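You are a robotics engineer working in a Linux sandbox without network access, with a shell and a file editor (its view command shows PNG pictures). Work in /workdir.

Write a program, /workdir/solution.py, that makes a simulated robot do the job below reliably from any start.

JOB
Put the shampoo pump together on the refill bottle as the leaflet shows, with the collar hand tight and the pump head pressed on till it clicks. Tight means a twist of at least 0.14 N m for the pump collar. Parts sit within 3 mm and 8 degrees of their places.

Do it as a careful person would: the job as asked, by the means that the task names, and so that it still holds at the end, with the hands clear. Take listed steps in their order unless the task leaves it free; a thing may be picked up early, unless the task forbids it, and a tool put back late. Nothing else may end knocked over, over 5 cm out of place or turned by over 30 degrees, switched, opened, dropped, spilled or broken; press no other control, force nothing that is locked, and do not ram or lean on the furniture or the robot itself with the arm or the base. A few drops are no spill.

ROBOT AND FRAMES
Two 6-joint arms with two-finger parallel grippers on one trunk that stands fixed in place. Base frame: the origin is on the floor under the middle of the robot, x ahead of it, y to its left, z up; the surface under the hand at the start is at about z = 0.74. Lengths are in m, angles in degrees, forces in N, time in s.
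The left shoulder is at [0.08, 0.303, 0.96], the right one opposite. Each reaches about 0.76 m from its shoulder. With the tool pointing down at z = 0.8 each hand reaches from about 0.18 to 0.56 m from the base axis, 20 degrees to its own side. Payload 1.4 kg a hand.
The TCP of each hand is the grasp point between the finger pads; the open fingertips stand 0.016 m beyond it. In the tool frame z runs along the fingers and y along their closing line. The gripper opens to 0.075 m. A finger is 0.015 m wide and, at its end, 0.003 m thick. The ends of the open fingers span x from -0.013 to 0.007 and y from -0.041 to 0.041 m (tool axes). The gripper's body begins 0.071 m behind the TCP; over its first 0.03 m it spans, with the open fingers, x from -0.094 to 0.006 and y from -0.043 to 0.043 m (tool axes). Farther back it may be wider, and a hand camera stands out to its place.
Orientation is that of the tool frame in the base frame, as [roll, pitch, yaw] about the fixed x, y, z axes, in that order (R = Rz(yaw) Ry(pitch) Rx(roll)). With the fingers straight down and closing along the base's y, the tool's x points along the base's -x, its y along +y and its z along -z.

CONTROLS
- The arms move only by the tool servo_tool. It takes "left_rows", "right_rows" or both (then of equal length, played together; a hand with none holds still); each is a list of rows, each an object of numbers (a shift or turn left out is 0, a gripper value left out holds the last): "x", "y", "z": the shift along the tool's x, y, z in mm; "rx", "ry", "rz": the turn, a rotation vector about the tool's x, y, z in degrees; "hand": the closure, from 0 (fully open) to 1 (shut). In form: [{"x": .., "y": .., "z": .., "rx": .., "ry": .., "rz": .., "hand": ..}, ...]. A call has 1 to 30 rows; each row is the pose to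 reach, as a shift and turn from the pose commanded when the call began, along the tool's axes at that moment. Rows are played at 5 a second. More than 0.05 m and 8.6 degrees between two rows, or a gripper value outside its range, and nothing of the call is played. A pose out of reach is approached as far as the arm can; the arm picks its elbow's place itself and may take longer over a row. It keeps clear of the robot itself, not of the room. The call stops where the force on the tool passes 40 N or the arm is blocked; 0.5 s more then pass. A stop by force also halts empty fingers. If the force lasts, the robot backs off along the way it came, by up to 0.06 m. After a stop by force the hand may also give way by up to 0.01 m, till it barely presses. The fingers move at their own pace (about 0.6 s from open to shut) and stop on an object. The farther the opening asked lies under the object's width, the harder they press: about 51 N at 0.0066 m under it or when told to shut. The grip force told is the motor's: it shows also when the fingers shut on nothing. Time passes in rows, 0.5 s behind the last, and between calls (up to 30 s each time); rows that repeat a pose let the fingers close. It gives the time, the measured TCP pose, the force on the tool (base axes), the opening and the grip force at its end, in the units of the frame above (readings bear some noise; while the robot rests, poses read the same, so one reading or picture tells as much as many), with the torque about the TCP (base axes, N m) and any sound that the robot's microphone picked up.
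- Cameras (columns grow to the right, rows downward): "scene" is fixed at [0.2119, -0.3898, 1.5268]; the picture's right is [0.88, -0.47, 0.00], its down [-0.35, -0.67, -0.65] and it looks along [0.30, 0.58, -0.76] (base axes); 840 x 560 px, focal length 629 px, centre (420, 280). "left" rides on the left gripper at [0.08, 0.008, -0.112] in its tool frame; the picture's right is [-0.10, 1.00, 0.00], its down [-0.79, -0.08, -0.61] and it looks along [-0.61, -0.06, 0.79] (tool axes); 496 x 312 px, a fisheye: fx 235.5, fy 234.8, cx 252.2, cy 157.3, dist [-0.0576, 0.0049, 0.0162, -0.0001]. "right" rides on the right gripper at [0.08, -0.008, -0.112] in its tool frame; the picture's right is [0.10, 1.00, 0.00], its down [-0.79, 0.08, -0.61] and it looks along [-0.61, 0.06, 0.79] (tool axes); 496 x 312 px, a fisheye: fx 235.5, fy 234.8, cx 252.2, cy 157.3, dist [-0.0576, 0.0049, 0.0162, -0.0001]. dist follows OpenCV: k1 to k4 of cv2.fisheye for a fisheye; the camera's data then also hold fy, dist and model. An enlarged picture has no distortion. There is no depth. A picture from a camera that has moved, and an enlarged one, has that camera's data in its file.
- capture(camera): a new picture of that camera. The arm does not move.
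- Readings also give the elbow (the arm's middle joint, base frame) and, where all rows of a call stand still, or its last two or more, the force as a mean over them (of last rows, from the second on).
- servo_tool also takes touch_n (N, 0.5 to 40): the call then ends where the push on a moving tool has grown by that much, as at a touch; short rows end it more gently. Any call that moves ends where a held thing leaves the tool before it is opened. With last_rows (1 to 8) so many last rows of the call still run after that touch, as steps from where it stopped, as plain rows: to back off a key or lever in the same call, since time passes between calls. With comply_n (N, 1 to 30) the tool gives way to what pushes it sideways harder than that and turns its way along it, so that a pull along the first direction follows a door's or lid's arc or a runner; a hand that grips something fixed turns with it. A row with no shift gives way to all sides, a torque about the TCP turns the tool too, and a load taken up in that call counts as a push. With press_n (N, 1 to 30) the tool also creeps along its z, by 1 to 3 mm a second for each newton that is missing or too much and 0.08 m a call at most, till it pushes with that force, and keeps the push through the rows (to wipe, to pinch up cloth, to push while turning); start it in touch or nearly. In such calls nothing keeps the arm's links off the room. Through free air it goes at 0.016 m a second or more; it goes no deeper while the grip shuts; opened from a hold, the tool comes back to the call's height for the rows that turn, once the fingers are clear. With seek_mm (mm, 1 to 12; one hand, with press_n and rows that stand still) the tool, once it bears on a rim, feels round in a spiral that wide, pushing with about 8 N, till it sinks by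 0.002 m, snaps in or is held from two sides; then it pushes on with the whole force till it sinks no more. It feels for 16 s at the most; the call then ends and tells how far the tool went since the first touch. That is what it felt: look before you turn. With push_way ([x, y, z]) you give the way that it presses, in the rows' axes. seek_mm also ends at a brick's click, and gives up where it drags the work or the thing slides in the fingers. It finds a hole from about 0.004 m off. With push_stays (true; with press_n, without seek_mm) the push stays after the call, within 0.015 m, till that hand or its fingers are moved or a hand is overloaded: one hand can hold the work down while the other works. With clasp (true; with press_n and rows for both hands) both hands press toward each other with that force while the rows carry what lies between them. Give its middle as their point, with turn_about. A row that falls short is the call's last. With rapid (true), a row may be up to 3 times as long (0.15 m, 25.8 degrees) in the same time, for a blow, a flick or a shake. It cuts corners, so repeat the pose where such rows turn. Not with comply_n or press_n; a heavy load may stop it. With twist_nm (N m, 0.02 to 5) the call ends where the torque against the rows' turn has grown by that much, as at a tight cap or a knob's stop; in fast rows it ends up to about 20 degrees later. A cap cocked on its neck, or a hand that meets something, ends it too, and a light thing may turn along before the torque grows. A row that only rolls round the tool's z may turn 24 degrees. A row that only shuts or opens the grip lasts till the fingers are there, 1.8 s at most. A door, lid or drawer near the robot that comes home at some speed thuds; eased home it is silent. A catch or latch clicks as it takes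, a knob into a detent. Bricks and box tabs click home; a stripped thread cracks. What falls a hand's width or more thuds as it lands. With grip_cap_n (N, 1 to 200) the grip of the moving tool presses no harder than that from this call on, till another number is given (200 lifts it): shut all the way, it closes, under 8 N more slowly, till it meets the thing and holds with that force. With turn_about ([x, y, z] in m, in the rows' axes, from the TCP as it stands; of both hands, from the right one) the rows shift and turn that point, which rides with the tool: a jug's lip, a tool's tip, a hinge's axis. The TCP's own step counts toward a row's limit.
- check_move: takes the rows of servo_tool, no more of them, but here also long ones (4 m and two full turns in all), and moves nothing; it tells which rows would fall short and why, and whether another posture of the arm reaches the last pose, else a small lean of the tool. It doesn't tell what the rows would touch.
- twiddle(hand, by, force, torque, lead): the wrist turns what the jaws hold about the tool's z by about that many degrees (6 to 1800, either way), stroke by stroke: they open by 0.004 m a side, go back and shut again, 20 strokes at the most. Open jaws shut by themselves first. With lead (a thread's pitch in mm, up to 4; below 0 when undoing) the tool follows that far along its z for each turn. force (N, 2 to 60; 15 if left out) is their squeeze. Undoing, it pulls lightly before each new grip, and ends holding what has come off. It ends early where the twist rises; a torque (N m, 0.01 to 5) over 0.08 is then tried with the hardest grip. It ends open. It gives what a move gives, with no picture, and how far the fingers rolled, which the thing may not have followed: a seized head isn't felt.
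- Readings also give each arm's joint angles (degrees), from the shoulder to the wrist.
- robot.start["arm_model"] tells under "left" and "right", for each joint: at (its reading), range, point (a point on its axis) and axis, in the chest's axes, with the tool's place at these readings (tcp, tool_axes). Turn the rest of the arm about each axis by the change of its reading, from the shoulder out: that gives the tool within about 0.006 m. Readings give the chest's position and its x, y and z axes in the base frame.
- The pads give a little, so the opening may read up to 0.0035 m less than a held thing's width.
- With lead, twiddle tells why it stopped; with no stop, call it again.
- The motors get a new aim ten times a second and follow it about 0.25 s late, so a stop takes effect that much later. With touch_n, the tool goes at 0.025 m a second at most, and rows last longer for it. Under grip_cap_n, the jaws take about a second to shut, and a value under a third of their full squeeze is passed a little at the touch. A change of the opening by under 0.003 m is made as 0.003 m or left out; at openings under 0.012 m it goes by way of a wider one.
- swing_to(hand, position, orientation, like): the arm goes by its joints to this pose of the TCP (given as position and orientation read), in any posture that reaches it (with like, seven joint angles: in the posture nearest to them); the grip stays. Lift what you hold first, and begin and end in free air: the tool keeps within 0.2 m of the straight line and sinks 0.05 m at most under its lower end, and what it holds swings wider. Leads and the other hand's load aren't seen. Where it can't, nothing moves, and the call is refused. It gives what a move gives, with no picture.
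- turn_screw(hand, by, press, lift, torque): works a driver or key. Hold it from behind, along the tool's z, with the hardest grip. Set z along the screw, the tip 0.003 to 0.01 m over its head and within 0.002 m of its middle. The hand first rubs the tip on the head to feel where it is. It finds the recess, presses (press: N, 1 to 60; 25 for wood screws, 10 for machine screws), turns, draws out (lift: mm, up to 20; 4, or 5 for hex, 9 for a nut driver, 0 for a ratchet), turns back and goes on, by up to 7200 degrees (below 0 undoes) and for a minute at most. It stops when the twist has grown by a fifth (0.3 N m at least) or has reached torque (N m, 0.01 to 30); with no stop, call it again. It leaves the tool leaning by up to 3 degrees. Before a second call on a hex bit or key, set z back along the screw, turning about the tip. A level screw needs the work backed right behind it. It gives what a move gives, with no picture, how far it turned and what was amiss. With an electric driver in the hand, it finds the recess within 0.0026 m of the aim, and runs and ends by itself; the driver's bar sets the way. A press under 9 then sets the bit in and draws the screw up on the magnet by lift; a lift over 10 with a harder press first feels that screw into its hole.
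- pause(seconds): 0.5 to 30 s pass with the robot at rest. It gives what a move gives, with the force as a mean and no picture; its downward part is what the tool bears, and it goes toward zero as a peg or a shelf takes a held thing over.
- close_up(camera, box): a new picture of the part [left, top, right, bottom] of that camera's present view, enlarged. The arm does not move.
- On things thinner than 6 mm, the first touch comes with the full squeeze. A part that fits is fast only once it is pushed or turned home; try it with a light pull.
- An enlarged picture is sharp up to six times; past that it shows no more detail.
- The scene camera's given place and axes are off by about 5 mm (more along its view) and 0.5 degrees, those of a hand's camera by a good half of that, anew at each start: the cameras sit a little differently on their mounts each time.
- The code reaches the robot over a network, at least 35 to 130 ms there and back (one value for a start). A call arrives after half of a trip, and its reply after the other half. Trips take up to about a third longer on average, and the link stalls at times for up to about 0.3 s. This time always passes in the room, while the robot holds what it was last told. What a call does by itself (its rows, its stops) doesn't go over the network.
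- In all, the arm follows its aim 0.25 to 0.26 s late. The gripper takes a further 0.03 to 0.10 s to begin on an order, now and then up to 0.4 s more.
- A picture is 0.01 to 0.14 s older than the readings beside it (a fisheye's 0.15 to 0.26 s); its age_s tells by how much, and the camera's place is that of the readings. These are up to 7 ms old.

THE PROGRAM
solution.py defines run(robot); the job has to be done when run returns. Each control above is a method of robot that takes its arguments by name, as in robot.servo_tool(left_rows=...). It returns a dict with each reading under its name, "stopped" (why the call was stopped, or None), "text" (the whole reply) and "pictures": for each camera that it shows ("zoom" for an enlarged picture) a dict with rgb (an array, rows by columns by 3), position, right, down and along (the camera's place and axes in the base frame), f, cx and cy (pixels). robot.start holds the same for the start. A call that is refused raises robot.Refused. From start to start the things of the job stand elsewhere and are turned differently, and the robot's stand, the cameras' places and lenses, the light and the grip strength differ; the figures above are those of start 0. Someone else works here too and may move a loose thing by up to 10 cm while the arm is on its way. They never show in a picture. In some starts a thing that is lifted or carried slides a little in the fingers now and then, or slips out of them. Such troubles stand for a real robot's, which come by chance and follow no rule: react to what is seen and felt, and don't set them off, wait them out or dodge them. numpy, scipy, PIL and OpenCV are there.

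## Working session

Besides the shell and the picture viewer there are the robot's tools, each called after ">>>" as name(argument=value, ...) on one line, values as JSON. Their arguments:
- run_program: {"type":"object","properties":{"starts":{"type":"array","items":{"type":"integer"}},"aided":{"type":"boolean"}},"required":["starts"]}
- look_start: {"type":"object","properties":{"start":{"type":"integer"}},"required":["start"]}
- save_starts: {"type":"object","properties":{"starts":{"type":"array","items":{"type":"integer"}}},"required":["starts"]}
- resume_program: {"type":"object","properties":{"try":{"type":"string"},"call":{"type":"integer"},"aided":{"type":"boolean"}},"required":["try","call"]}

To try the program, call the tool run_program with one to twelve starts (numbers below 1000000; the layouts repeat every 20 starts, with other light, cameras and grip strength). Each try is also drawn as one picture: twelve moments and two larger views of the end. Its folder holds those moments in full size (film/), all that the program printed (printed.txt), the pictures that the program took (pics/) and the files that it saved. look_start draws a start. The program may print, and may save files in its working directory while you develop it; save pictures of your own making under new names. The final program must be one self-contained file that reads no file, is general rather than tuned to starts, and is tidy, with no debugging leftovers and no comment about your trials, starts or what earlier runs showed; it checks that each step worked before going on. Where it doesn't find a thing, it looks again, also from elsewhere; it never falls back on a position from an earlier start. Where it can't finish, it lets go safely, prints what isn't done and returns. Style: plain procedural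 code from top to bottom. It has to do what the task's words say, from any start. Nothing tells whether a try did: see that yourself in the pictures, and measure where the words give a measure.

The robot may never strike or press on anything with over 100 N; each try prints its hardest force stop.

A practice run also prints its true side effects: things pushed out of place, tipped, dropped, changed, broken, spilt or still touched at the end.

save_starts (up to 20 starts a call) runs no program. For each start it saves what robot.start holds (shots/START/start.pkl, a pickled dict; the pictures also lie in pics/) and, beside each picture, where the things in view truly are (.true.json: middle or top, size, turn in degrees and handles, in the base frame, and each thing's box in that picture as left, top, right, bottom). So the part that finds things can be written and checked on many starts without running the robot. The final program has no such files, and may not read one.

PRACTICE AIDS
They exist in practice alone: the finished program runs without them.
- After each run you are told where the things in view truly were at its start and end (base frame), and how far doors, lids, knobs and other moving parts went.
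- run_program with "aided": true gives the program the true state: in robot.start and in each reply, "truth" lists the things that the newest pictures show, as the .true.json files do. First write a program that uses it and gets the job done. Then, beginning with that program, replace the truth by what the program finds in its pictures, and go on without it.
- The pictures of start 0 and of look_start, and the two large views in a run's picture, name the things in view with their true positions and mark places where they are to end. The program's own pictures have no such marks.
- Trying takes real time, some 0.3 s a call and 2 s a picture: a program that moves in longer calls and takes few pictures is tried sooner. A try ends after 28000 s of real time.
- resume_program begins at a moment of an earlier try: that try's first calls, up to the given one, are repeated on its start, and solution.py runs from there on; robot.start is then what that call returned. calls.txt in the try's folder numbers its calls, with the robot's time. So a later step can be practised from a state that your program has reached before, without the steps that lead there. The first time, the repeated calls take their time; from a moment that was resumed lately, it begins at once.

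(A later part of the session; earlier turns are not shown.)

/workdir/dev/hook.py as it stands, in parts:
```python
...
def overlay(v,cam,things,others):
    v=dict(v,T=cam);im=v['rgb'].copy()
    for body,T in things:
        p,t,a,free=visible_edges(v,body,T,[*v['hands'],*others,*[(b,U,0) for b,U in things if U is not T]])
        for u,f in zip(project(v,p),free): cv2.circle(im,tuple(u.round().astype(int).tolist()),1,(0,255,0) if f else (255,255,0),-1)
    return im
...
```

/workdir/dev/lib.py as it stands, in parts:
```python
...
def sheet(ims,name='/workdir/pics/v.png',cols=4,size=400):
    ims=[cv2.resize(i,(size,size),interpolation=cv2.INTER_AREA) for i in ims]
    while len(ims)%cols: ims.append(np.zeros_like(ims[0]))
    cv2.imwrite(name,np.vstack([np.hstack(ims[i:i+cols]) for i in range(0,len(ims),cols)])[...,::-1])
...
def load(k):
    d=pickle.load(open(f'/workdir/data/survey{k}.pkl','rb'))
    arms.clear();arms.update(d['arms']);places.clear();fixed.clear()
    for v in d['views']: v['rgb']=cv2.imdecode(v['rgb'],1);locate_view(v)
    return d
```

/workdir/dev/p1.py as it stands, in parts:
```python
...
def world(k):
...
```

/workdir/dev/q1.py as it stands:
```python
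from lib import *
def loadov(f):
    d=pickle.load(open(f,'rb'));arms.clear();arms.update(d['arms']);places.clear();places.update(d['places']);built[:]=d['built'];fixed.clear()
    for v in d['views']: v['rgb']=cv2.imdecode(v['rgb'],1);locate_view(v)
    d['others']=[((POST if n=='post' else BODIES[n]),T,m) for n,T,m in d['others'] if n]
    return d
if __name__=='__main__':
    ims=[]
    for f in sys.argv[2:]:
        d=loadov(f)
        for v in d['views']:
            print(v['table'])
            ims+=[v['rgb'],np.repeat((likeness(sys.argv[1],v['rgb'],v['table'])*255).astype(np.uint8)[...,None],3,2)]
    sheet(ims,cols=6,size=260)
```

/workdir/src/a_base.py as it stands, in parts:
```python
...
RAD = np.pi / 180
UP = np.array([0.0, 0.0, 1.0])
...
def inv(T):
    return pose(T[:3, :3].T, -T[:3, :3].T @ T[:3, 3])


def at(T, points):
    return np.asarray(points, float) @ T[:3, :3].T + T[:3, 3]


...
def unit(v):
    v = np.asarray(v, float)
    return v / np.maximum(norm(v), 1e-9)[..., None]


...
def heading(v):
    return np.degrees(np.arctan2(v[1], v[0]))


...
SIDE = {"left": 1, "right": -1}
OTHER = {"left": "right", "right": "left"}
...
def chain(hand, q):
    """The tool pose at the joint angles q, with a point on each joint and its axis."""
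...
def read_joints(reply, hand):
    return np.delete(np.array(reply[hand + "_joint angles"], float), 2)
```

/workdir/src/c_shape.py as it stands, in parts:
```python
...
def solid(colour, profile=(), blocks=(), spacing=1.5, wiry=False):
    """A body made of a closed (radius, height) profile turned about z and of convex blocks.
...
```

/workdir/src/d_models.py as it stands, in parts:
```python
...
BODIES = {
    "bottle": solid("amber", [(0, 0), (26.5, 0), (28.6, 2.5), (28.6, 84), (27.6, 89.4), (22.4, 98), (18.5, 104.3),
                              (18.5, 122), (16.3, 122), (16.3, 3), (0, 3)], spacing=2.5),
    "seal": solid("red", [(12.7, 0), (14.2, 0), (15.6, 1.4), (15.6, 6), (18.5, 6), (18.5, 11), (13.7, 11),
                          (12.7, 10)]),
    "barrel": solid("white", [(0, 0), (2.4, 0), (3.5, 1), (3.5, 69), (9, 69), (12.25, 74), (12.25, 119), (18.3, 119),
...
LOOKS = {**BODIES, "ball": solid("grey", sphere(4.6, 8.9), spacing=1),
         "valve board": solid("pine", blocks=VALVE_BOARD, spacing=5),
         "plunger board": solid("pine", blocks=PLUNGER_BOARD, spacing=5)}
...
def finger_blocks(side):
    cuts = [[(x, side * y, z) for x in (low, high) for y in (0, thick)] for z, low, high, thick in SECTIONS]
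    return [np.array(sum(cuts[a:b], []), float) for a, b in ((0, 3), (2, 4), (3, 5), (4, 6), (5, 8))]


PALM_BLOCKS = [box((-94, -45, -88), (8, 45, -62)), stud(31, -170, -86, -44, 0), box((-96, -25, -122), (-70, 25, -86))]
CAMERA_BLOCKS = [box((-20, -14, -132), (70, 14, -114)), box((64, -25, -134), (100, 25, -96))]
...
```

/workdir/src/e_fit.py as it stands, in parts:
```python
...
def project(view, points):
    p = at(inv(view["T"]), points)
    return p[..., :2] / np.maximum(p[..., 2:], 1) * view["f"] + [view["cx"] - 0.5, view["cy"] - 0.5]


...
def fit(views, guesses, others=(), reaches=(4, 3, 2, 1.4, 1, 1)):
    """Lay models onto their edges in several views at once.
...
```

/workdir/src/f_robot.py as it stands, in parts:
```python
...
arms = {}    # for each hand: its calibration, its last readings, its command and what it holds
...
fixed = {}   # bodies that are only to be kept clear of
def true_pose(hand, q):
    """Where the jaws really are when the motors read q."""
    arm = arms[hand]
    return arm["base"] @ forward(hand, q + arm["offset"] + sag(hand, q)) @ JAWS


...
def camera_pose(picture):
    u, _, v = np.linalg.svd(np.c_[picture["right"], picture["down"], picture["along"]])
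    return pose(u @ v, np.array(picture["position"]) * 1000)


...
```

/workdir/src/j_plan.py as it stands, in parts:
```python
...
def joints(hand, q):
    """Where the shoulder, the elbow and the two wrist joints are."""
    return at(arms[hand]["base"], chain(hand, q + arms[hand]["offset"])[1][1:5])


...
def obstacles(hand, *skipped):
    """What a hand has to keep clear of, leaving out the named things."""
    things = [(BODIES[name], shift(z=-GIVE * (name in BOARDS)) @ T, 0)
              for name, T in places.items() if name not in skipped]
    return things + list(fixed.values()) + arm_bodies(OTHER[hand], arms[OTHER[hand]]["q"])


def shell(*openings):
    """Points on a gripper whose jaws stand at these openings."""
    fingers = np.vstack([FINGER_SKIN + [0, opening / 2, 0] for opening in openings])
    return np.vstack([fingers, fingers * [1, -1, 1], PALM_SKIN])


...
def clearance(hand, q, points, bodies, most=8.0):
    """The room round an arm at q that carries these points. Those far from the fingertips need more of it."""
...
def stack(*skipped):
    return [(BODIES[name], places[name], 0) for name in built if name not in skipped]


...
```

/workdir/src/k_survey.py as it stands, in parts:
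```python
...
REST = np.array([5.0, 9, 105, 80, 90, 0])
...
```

```bash
cd /workdir/dev && grep -E "SAID|off" ../runs/012_start16/log.txt | cut -c1-400 | tail -8; tail -12 ../runs/012_start16/calls.txt | cut -c1-250; cat > p7.py <<'E'
from p1 import *
world(16)
q=np.array([41,50,89,79,128,45.]);print(joints('left',q),true_pose('left',q)[:3,3],at(true_pose('left',q),CAMERA_BLOCKS[1]).round())
print(joints('right',REST),true_pose('right',REST)[:3,3]);L=fixed['leaflet'];print(at(L[1],L[0]['pieces'][0]).round())
print(clearance('left',q,shell(75),obstacles('left'),50))
for k in range(0,20):
    d=world(k);L=fixed['leaflet'];t=[v for n,v in d['truth'].items() if 'leaf' in n]
    print(k,at(L[1],L[0]['pieces'][0])[[0,2,1,3]].round().tolist(),[(x['centre'],x['size']) for x in t])
E
python3 p7.py; ls ../runs/012_start16 ../runs/012_start16/film
```

```text
125 281s    SAID servo_tool the left forearm leant on something, up to 10 N | stops so far: 1 | stopped in row 19 (left hand): the arm was blocked; the commanded pose is now the measured one
126 282s   off left [ 38.52  48.39  88.88  78.53 125.14  40.16] [ 41.48  49.91  88.6   79.31 128.42  44.78] time: 282.2
115 257.8 s servo_tool
116 257.9 s close_up
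117 261.8 s servo_tool
118 262.0 s close_up
119 266.1 s servo_tool
120 266.2 s close_up
121 271.4 s servo_tool
122 271.6 s close_up
123 276.5 s servo_tool
124 276.8 s close_up
125 281.4 s servo_tool
126 282.2 s swing_to
[[  73.82  281.46  957.03]
 [ 222.88  147.65 1129.  ]
 [ 377.66    8.19  986.69]
 [ 342.25   39.95  930.01]] [308.85 184.19 836.9 ] [[233.  72. 903.]
 [235. 103. 881.]
 [243. 100. 943.]
 [246. 131. 921.]
 [198.  78. 908.]
 [200. 109. 886.]
 [208. 106. 948.]
 [210. 137. 926.]]
[[  80.02 -293.13  956.7 ]
 [ 119.09 -290.53 1217.78]
 [ 366.75 -266.11 1176.25]
 [ 344.15 -267.99 1105.81]] [ 250.25 -285.65  959.08]
[[ 652. -156.  740.]
 [ 812. -146. 1017.]
 [ 624.  307.  740.]
 [ 784.  317. 1017.]
 [ 704. -153.  710.]
 [ 864. -143.  987.]
 [ 675.  310.  710.]
 [ 835.  320.  987.]]
50
0 [[650.0, -171.0, 740.0], [686.0, 275.0, 740.0], [811.0, -184.0, 1016.0], [848.0, 262.0, 1016.0]] [([0.764, 0.02, 0.873], [0.42, 0.193, 0.265])]
1 [[673.0, -200.0, 740.0], [705.0, 246.0, 740.0], [836.0, -211.0, 1016.0], [867.0, 235.0, 1016.0]] [([0.784, 0.026, 0.873], [0.42, 0.193, 0.265])]
2 [[706.0, -21.0, 740.0], [662.0, 417.0, 740.0], [868.0, -5.0, 1015.0], [825.0, 433.0, 1015.0]] [([0.774, 0.233, 0.873], [0.42, 0.193, 0.265])]
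3 [[699.0, -131.0, 740.0], [660.0, 318.0, 740.0], [860.0, -117.0, 1016.0], [821.0, 332.0, 1016.0]] [([0.768, 0.118, 0.873], [0.42, 0.193, 0.265])]
4 [[654.0, -47.0, 740.0], [664.0, 410.0, 740.0], [815.0, -51.0, 1017.0], [825.0, 407.0, 1017.0]] [([0.763, 0.178, 0.873], [0.42, 0.193, 0.265])]
5 [[627.0, -156.0, 740.0], [648.0, 281.0, 740.0], [787.0, -164.0, 1017.0], [809.0, 273.0, 1017.0]] [([0.74, 0.058, 0.873], [0.42, 0.193, 0.265])]
6 [[648.0, -172.0, 740.0], [691.0, 290.0, 740.0], [810.0, -187.0, 1015.0], [853.0, 275.0, 1015.0]] [([0.773, 0.059, 0.873], [0.42, 0.193, 0.265])]
7 [[712.0, -65.0, 740.0], [642.0, 394.0, 740.0], [870.0, -41.0, 1017.0], [800.0, 418.0, 1017.0]] [([0.775, 0.172, 0.873], [0.42, 0.193, 0.265])]
8 [[632.0, -187.0, 740.0], [689.0, 256.0, 740.0], [790.0, -207.0, 1017.0], [847.0, 236.0, 1017.0]] [([0.764, 0.016, 0.873], [0.42, 0.193, 0.265])]
9 [[679.0, -391.0, 740.0], [606.0, 49.0, 740.0], [838.0, -365.0, 1016.0], [765.0, 76.0, 1016.0]] [([0.756, -0.152, 0.873], [0.42, 0.193, 0.265])]
10 [[653.0, -197.0, 740.0], [700.0, 242.0, 740.0], [814.0, -214.0, 1016.0], [861.0, 225.0, 1016.0]] [([0.784, 0.039, 0.873], [0.42, 0.193, 0.265])]
11 [[687.0, -161.0, 740.0], [687.0, 291.0, 740.0], [848.0, -161.0, 1017.0], [848.0, 291.0, 1017.0]] [([0.789, 0.06, 0.873], [0.42, 0.193, 0.265])]
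12 [[662.0, -337.0, 740.0], [692.0, 109.0, 740.0], [823.0, -348.0, 1017.0], [853.0, 98.0, 1017.0]] [([0.779, -0.106, 0.873], [0.42, 0.193, 0.265])]
13 [[685.0, -358.0, 740.0], [630.0, 87.0, 740.0], [849.0, -338.0, 1014.0], [794.0, 107.0, 1014.0]] [([0.768, -0.121, 0.873], [0.42, 0.193, 0.265])]
14 [[690.0, -160.0, 740.0], [694.0, 291.0, 740.0], [850.0, -161.0, 1017.0], [855.0, 290.0, 1017.0]] [([0.799, 0.084, 0.873], [0.42, 0.193, 0.265])]
15 [[676.0, -215.0, 740.0], [602.0, 230.0, 740.0], [835.0, -188.0, 1017.0], [761.0, 256.0, 1017.0]] [([0.75, 0.027, 0.873], [0.42, 0.193, 0.265])]
16 [[652.0, -156.0, 740.0], [624.0, 307.0, 740.0], [812.0, -146.0, 1017.0], [784.0, 317.0, 1017.0]] [([0.753, 0.084, 0.873], [0.42, 0.193, 0.265])]
17 [[616.0, -173.0, 740.0], [710.0, 269.0, 740.0], [773.0, -206.0, 1017.0], [866.0, 236.0, 1017.0]] [([0.77, 0.021, 0.873], [0.42, 0.193, 0.265])]
18 [[711.0, -262.0, 740.0], [643.0, 163.0, 740.0], [871.0, -236.0, 1016.0], [802.0, 189.0, 1016.0]] [([0.777, -0.031, 0.873], [0.42, 0.193, 0.265])]
19 [[617.0, -84.0, 740.0], [690.0, 366.0, 740.0], [779.0, -110.0, 1015.0], [851.0, 340.0, 1015.0]] [([0.76, 0.122, 0.873], [0.42, 0.193, 0.265])]
../runs/012_start16:
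calls.txt
dyn.pkl
film
film.png
log.txt
ov
pics
printed.txt
solution.py

../runs/012_start16/film:
00_0s.png
01_22s.png
02_37s.png
03_55s.png
04_78s.png
05_104s.png
06_120s.png
07_148s.png
08_181s.png
09_216s.png
10_241s.png
11_282s.png
```

View /workdir/runs/012_start16/film/11_282s.png

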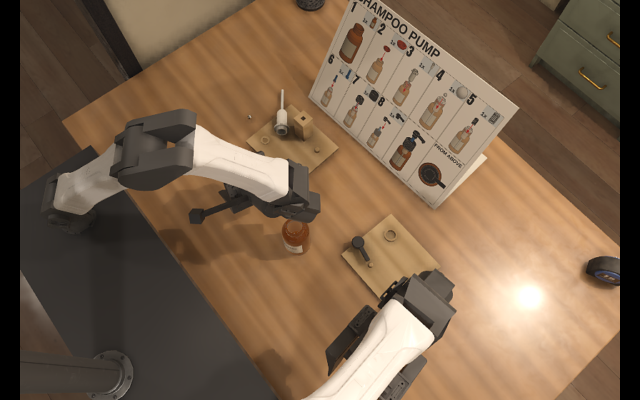

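```bash
cd /workdir/dev && python3 - <<'E'
import pickle
D=pickle.load(open('../runs/012_start16/dyn.pkl','rb'))
print(D[-2][3]['text']);print(D[-3][3]['left_joint angles'])
E
grep -n "forearm\|leant" ../runs/*/log.txt | cut -c1-200
```

```text
time: 281.4
left_position: [0.3149, 0.1899, 0.8319]
left_orientation: [132.1, -8.4, 173.7]
left_force: [-1.5, 1.9, 1.3]
left_wrist_torque: [-0.02, -0.02, -0.02]
left_grip_width: 0.0525
left_finger_force: 0.2
left_joint angles: [38.5, 48.4, 0.0, 88.9, 78.5, 125.1, 40.1]
left_elbow: [0.23, 0.1638, 1.135]
right_position: [0.2659, -0.2815, 0.9525]
right_orientation: [-179.9, -13.9, -174.9]
right_force: [-1.0, 0.4, -0.5]
right_wrist_torque: [0.01, 0.03, 0.01]
right_grip_width: 0.075
right_finger_force: 0.1
right_joint angles: [5.1, 8.5, 0.0, 105.7, 79.6, 90.1, 0.1]
right_elbow: [0.1191, -0.295, 1.2211]
left joints allow a turn about the tool's z of: [160.0, -70.0]
the left forearm leant on something, up to 10 N
chest position: [0.0, -0.0001, 0.9601]
chest axes: [[1.0, 0.0, 0.0], [0.0, 1.0, 0.0], [0.0, 0.0, 1.0]]
stops so far: 1
stopped in row 19 (left hand): the arm was blocked; the commanded pose is now the measured one
[-15.1, 28.8, 0.0, 94.1, 70.5, 68.9, -49.0]
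../runs/012_start16/log.txt:86:125 281s    SAID servo_tool the left forearm leant on something, up to 10 N | stops so far: 1 | stopped in row 19 (left hand): the arm was blocked; the commanded pose is
```

```bash
cd /workdir/dev && cat > p8.py <<'E'
from lib import *
ims=[]
for k in (0,3,7,12):
    st=pickle.load(open(f'../shots/{k}/start.pkl','rb'));pic=st['pictures']['scene']
    v=dict(T=camera_pose(pic),f=pic['f'],cx=pic['cx'],cy=pic['cy']);im=pic['rgb'].copy()
    h='right';q=read_joints(st,h);T,P,A=chain(h,q)
    def circ(p,r,c):
        u=project(v,p[None])[0];cv2.circle(im,tuple(u.round().astype(int).tolist()),int(r*v['f']/at(inv(v['T']),p)[2]),c,1)
    for p in np.vstack([np.linspace(P[2],P[3],7),P[4]]): circ(p,52,(0,255,0))
    circ(P[4]+55*SIDE[h]*A[4],45,(255,0,0));circ(P[4]+55*SIDE[h]*A[4],2,(255,0,0));circ(P[4],2,(0,255,0));circ(P[3],2,(0,255,0))
    for u in project(v,at(T,shell(75))): cv2.circle(im,tuple(u.round().astype(int).tolist()),0,(0,255,255),-1)
    ims.append(im[:560,:780])
cv2.imwrite('../pics/v.png',np.vstack([np.hstack(ims[:2]),np.hstack(ims[2:])])[...,::-1])
E
python3 p8.py
```

```text
(no output)
```

View /workdir/pics/v.png

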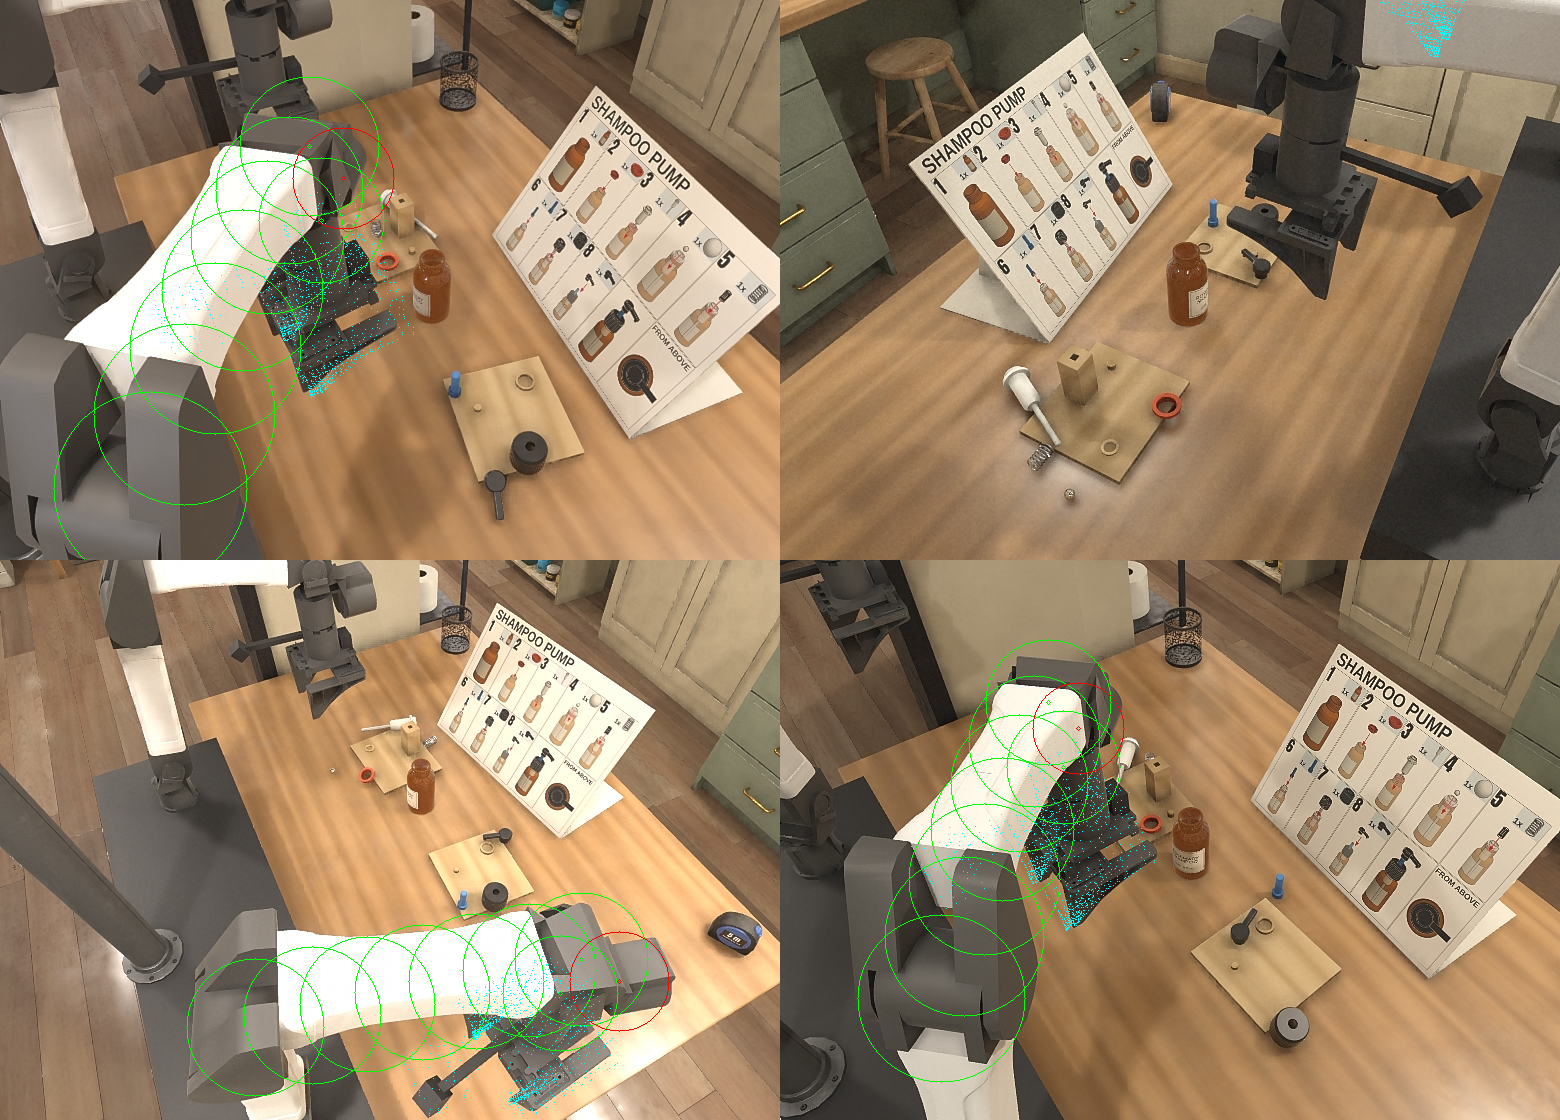

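```bash
cd /workdir/dev && cat > p9.py <<'E'
from q1 import *
def back(k,px,z):
    st=pickle.load(open(f'../shots/{k}/start.pkl','rb'));pic=st['pictures']['scene'];T=camera_pose(pic)
    d=T[:3,:3]@[(px[0]-pic['cx'])/pic['f'],(px[1]-pic['cy'])/pic['f'],1];return T[:3,3]+d*(z-T[2,3])/d[2]
for z in (893,850,800,745): print(z,[back(7,p,z).round() for p in ((215,178),(92,220),(330,560),(152,395),(177,235))])
print('table',back(7,(188,143),740),back(3,(1485-780,172),740))
ims=[]
for k in range(20):
    d=load(k)
    for v in d['views']:
        o=OTHER[v['hand']];T=true_pose(o,v['readings'][o][0]);c=at(T,[85,0,-118]);u=project(v,c[None])[0];z=at(inv(v['T']),c)[2]
        if z>50 and (u>30).all() and (u<466).all():
            im=overlay(dict(v,hands=[]),[(solid('black',blocks=CAMERA_BLOCKS,spacing=3),T)]);r=int(2*75*v['f']/z);x,y=(2*u).astype(int)
            im=np.pad(im,((r,r),(r,r),(0,0)))[y:y+2*r,x:x+2*r];ims.append(im)
    if len(ims)>=8: break
print(len(ims))
for f in sorted(glob.glob('../runs/01[12]_start*/ov/*.pkl')):
    d=loadov(f)
    for v in d['views']:
        o=OTHER[v['hand']];T=true_pose(o,v['readings'][o][0]);c=at(T,[85,0,-118]);u=project(v,c[None])[0];z=at(inv(v['T']),c)[2]
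        if z>50 and (u>30).all() and (u<466).all():
            im=overlay(dict(v,hands=[]),[(solid('black',blocks=CAMERA_BLOCKS,spacing=3),T)]);r=int(2*75*v['f']/z);x,y=(2*u).astype(int)
            im=np.pad(im,((r,r),(r,r),(0,0)))[y:y+2*r,x:x+2*r];ims.append(im)
print(len(ims));sheet(ims[:12],size=380)
E
python3 p9.py
```

```text
893 [array([162., 410., 893.]), array([-72., 403., 893.]), array([ 111., -333.,  893.]), array([-41.,  -8., 893.]), array([ 61., 292., 893.])]
850 [array([161., 462., 850.]), array([-86., 455., 850.]), array([ 108., -325.,  850.]), array([-53.,  20., 850.]), array([ 55., 337., 850.])]
800 [array([161., 523., 800.]), array([-102.,  516.,  800.]), array([ 105., -315.,  800.]), array([-67.,  52., 800.]), array([ 48., 390., 800.])]
745 [array([161., 590., 745.]), array([-120.,  583.,  745.]), array([ 101., -304.,  745.]), array([-83.,  87., 745.]), array([ 40., 448., 745.])]
table [133.32 757.36 740.  ] [ 183.25 -433.24  740.  ]
0
0Traceback (most recent call last):
  File "/workdir/dev/p9.py", line 24, in <module>
    print(len(ims));sheet(ims[:12],size=380)
                    ~~~~~^^^^^^^^^^^^^^^^^^^
  File "/workdir/dev/lib.py", line 15, in sheet
    cv2.imwrite(name,np.vstack([np.hstack(ims[i:i+cols]) for i in range(0,len(ims),cols)])[...,::-1])
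                     ~~~~~~~~~^^^^^^^^^^^^^^^^^^^^^^^^^^^^^^^^^^^^^^^^^^^^^^^^^^^^^^^^^^^^
    return _nx.concatenate(arrs, 0, dtype=dtype, casting=casting)
           ~~~~~~~~~~~~~~~^^^^^^^^^^^^^^^^^^^^^^^^^^^^^^^^^^^^^^^
ValueError: need at least one array to concatenate
```

View /workdir/pics/v.png

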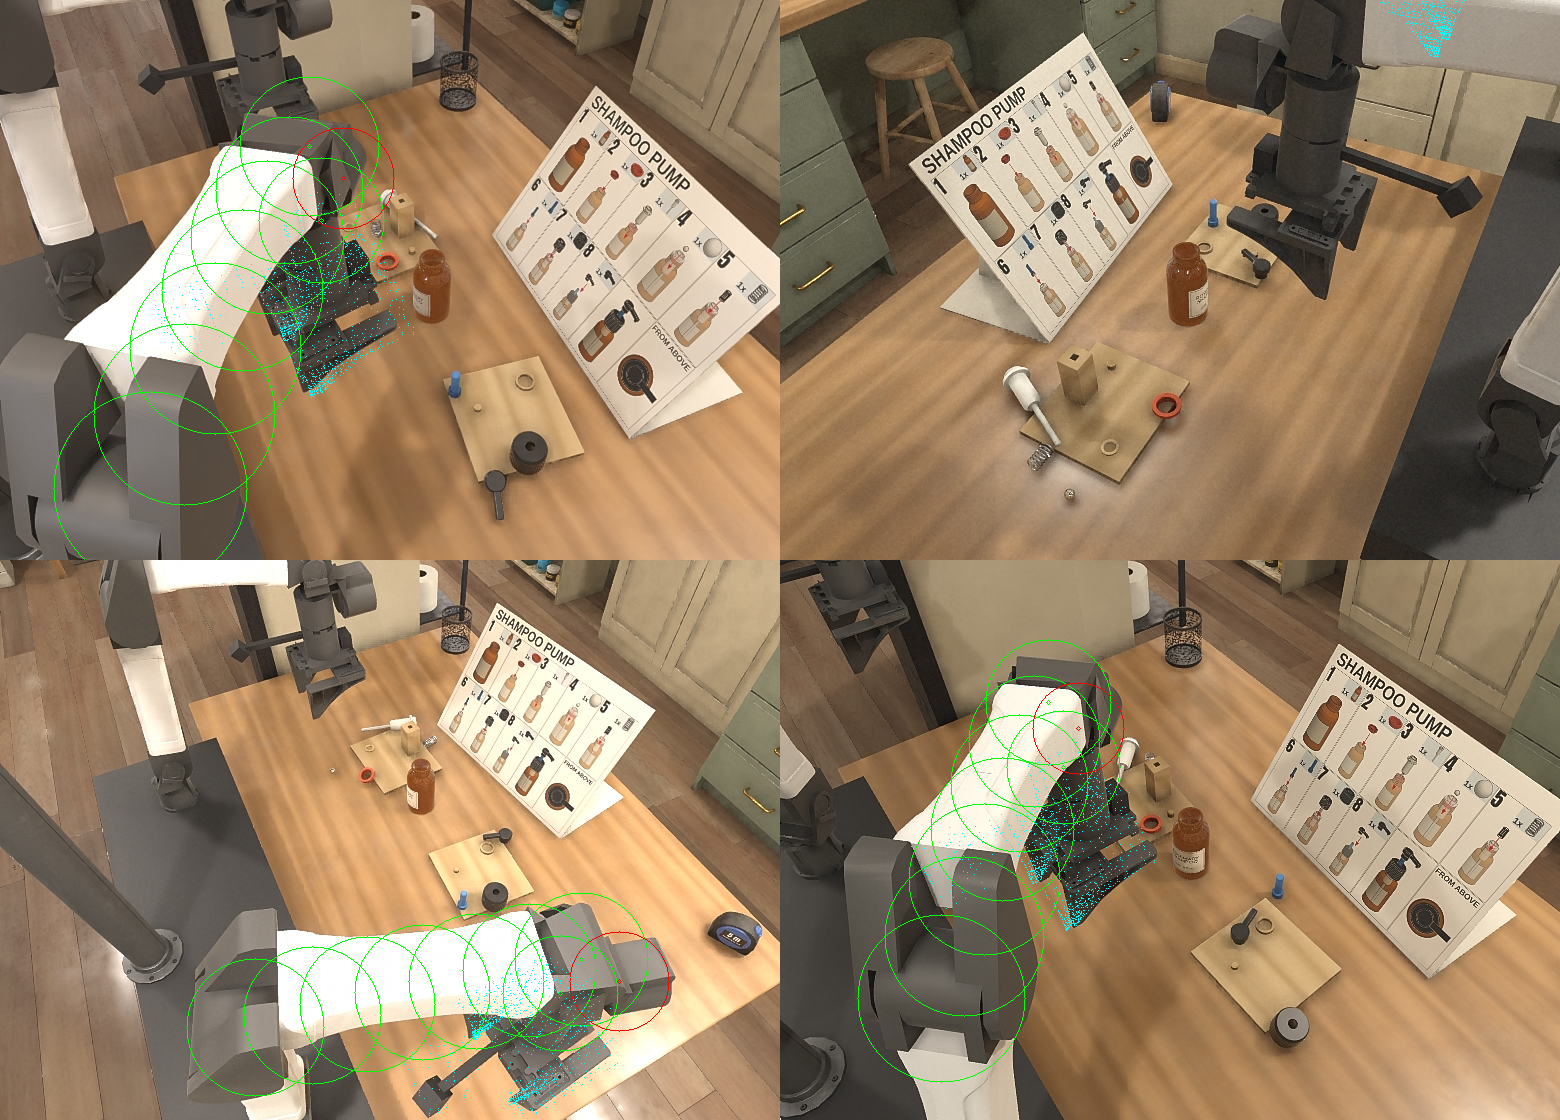

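```bash
cd /workdir/dev && cat > p9.py <<'E'
from p1 import *
ims=[]
for k in range(20):
    world(k);Gg=pickle.load(open(f'../data/found{k}.pkl','rb'))[2]
    st=pickle.load(open(f'../shots/{k}/start.pkl','rb'));pic=st['pictures']['scene']
    v=dict(T=Gg@camera_pose(pic),f=pic['f'],cx=pic['cx'],cy=pic['cy'])
    for h in SIDE:
        T=true_pose(h,read_joints(st,h));c=at(T,[20,0,-80]);u=project(v,c[None])[0];z=at(inv(v['T']),c)[2];r=int(135*v['f']/z)
        side=abs(unit(c-v['T'][:3,3])@T[:3,1])
        if z>50 and u[0]>r*.6 and u[1]>r*.6 and u[0]<840-r*.6 and u[1]<560-r*.6 and side>.6:
            x,y=u.astype(int);im=cv2.resize(np.pad(pic['rgb'],((r,r),(r,r),(0,0)))[y:y+2*r,x:x+2*r],(520,520),interpolation=cv2.INTER_CUBIC)
            im=(255*(im/255.)**.6).astype(np.uint8)
            for b in [*CAMERA_BLOCKS,*PALM_BLOCKS,*[f+[0,37.5,0] for f in finger_blocks(1)],*[f-[0,37.5,0] for f in finger_blocks(-1)]]:
                cv2.polylines(im,[cv2.convexHull(((project(v,at(T,b))-[x-r,y-r]+.5)*260/r).astype(np.int32))],True,(0,255,0),1)
            cv2.circle(im,tuple(((project(v,(T@arms[h]['mount'])[None,:3,3])[0]-[x-r,y-r]+.5)*260/r).astype(int).tolist()),3,(255,0,0),-1)
            ims.append((side,im))
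ims.sort(key=lambda a:-a[0]);print(len(ims));sheet([i for _,i in ims[:6]],cols=3,size=520)
E
python3 p9.py
```

```text
22
```

View /workdir/pics/v.png

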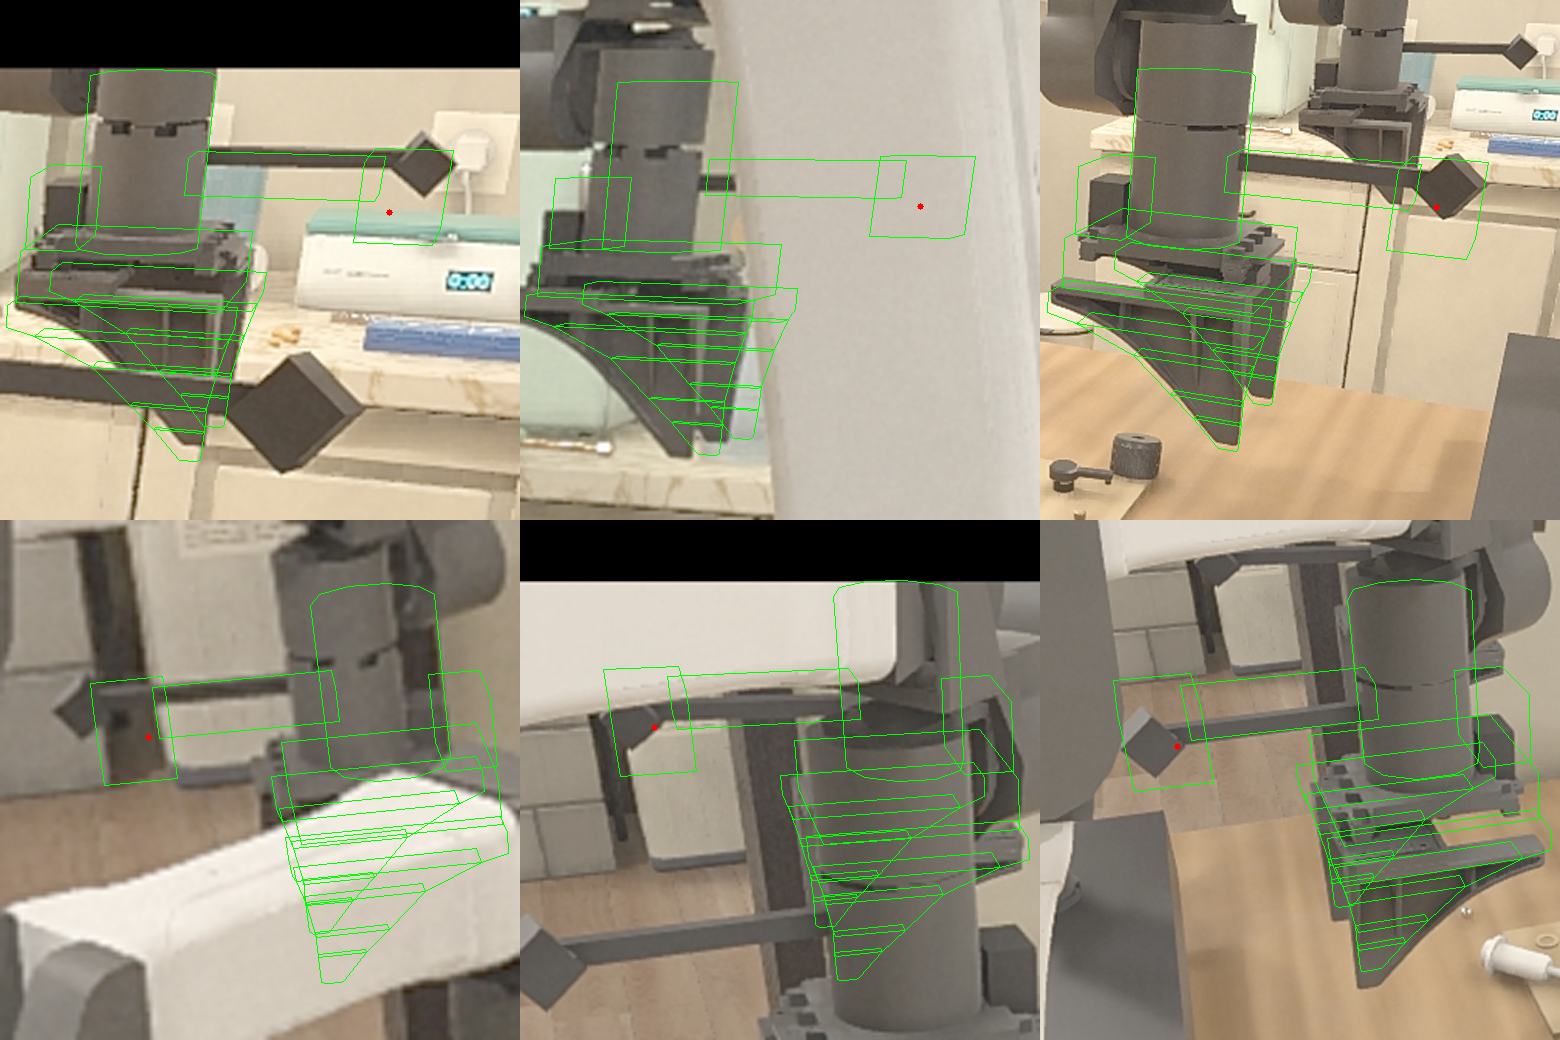

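```bash
cd /workdir/dev && cat > q4.py <<'E'
from q1 import *
for f in sorted(glob.glob('../runs/01[12]_start*/ov/*.pkl')):
    d=loadov(f)
    if 'guesses' not in d or len(d['guesses'])<2 or len(d['views'])<2: continue
    g={n:(LOOKS[n],*x[1:]) for n,x in d['guesses'].items()};a,b=g
    out=[]
    for V in (d['views'],d['views'][:1],d['views'][:2]):
        P,s,c=fit(V,g,d['others'],(5,4,3,2,1.4,1,1));m=at(P[b],UP*2*BODIES[b]['middle'][2])
        out.append(np.r_[P[a][:3,3]-m,P[a][:2,2]/RAD])
    print(f[8:-4].replace('/ov/',' '),len(d['views']),'own',(out[1]-out[0]).round(1),'two',(out[2]-out[0]).round(1))
E
python3 q4.py
cat > q5.py <<'E'
from q1 import *
ims=[]
for f in sorted(glob.glob('../runs/01[12]_start*/ov/*find_bottle.pkl'))[:8]:
    d=loadov(f);T=d['result']
    if T is None: continue
    yaw=d['truth']['refill bottle']['yaw']+heading(d['gauge'][:3,0])
    a,z=np.meshgrid(np.arange(-180,180,1.)+yaw-90,np.arange(84,0,-1.))
    P=np.stack([28.7*np.cos(a*RAD),28.7*np.sin(a*RAD),z],-1)+T[:3,3];row=[]
    for v in d['views']:
        im=cv2.remap(v['rgb'],project(v,P).astype(np.float32),None,1)
        face=(unit(v['T'][:3,3]-P)[...,:2]*np.stack([np.cos(a*RAD),np.sin(a*RAD)],-1)).sum(-1)
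        im[face<.2]=0;im[-6:,::30]=255;row.append(im)
    ims.append(np.hstack((row+[0*im]*3)[:3]))
cv2.imwrite('../pics/v.png',cv2.resize(np.vstack(ims),None,fx=1.45,fy=1.45)[...,::-1])
E
python3 q5.py
```

```text
011_start0 0053_fit_seal_bottle 3 own [0.9 0.5 1.6 0.3 0.4] two [ 0.  -0.  -0.   0.2  0.2]
011_start0 0057_fit_seal_bottle 2 own [-0.1 -0.  -0.1  0.2  0.1] two [0. 0. 0. 0. 0.]
011_start1 0060_fit_seal_bottle 3 own [ 0.7 -1.2  1.  -0.1  0.3] two [ 0.4 -1.2  0.8  0.   0.1]
011_start1 0065_fit_seal_bottle 2 own [ 0.  -0.1 -0.1  0.1  0.1] two [0. 0. 0. 0. 0.]
011_start1 0072_fit_seal_bottle 2 own [ 0.1 -0.1 -0.2  0.1  0.1] two [0. 0. 0. 0. 0.]
011_start1 0114_fit_barrel_seal 3 own [-3.1  2.6 -6.8  0.3  0.1] two [ 0.9  1.3 -3.1  0.1  0.1]
011_start1 0119_fit_barrel_seal 2 own [-0.3 -0.1  0.9 -0.1  0.3] two [0. 0. 0. 0. 0.]
011_start1 0126_fit_barrel_seal 2 own [-0.3 -0.3  0.9 -0.1  0.4] two [0. 0. 0. 0. 0.]
011_start1 0133_fit_barrel_seal 2 own [ 0.4 -0.2  1.1  0.2  0.4] two [0. 0. 0. 0. 0.]
011_start10 0059_fit_seal_bottle 3 own [-0.6 -0.4  2.   0.2 -0.1] two [-0.1 -0.2 -0.  -0.1  0.1]
011_start10 0066_fit_seal_bottle 2 own [ 0.3  0.  -0.4 -0.  -0.1] two [0. 0. 0. 0. 0.]
011_start16 0108_fit_barrel_seal 3 own [-0.6  0.3  1.9 -0.1 -0.2] two [-0.3  0.4  0.1  0.1 -0.1]
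011_start16 0115_fit_barrel_seal 2 own [-0.4 -0.3  0.4  0.   0.1] two [0. 0. 0. 0. 0.]
011_start16 0123_fit_barrel_seal 2 own [-0.8 -0.7  0.2  0.2  0.3] two [0. 0. 0. 0. 0.]
011_start5 0064_fit_seal_bottle 3 own [0.2 0.6 0.9 0.2 0.1] two [0.  0.  0.  0.1 0.1]
011_start5 0071_fit_seal_bottle 2 own [0.  0.1 0.2 0.  0.1] two [0. 0. 0. 0. 0.]
011_start5 0075_fit_seal_bottle 2 own [0.2 0.5 0.8 0.  0.1] two [0. 0. 0. 0. 0.]
011_start5 0082_fit_seal_bottle 2 own [0.  0.1 0.2 0.  0.2] two [0. 0. 0. 0. 0.]
011_start9 0060_fit_seal_bottle 3 own [-0.1  0.2  0.7  0.5  0.1] two [-0.1  0.3 -0.   0.1 -0.1]
011_start9 0099_fit_barrel_seal 3 own [-0.6  0.6  1.2  0.4 -0. ] two [ 0.6  0.7 -0.4 -0.2 -0.3]
011_start9 0107_fit_barrel_seal 2 own [-0.  -0.5  0.2  0.   0.2] two [0. 0. 0. 0. 0.]
011_start9 0148_fit_ball_barrel 2 own [-0.  0. -0. -0.  0.] two [0. 0. 0. 0. 0.]
011_start9 0188_fit_spring_barrel 3 own [ 0.8  0.8 -1.4 -1.  -1.1] two [ 0.2  0.8  0.2 -0.5 -1.9]
011_start9 0227_fit_piston_barrel 3 own [-0.2  0.2  0.5  0.   0. ] two [-0.   0.   0.1  0.  -0. ]
011_start9 0234_fit_piston_barrel 2 own [-0.   0.  -0.  -0.2  0.1] two [0. 0. 0. 0. 0.]
012_start10 0055_fit_collar_bottle 3 own [ 0.3 -0.2  0.5 -0.3 -0.4] two [ 0.1  0.   0.1 -0.  -0.2]
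012_start10 0058_fit_collar_bottle 2 own [ 0.  -0.2  0.3 -0.1 -0.1] two [0. 0. 0. 0. 0.]
```

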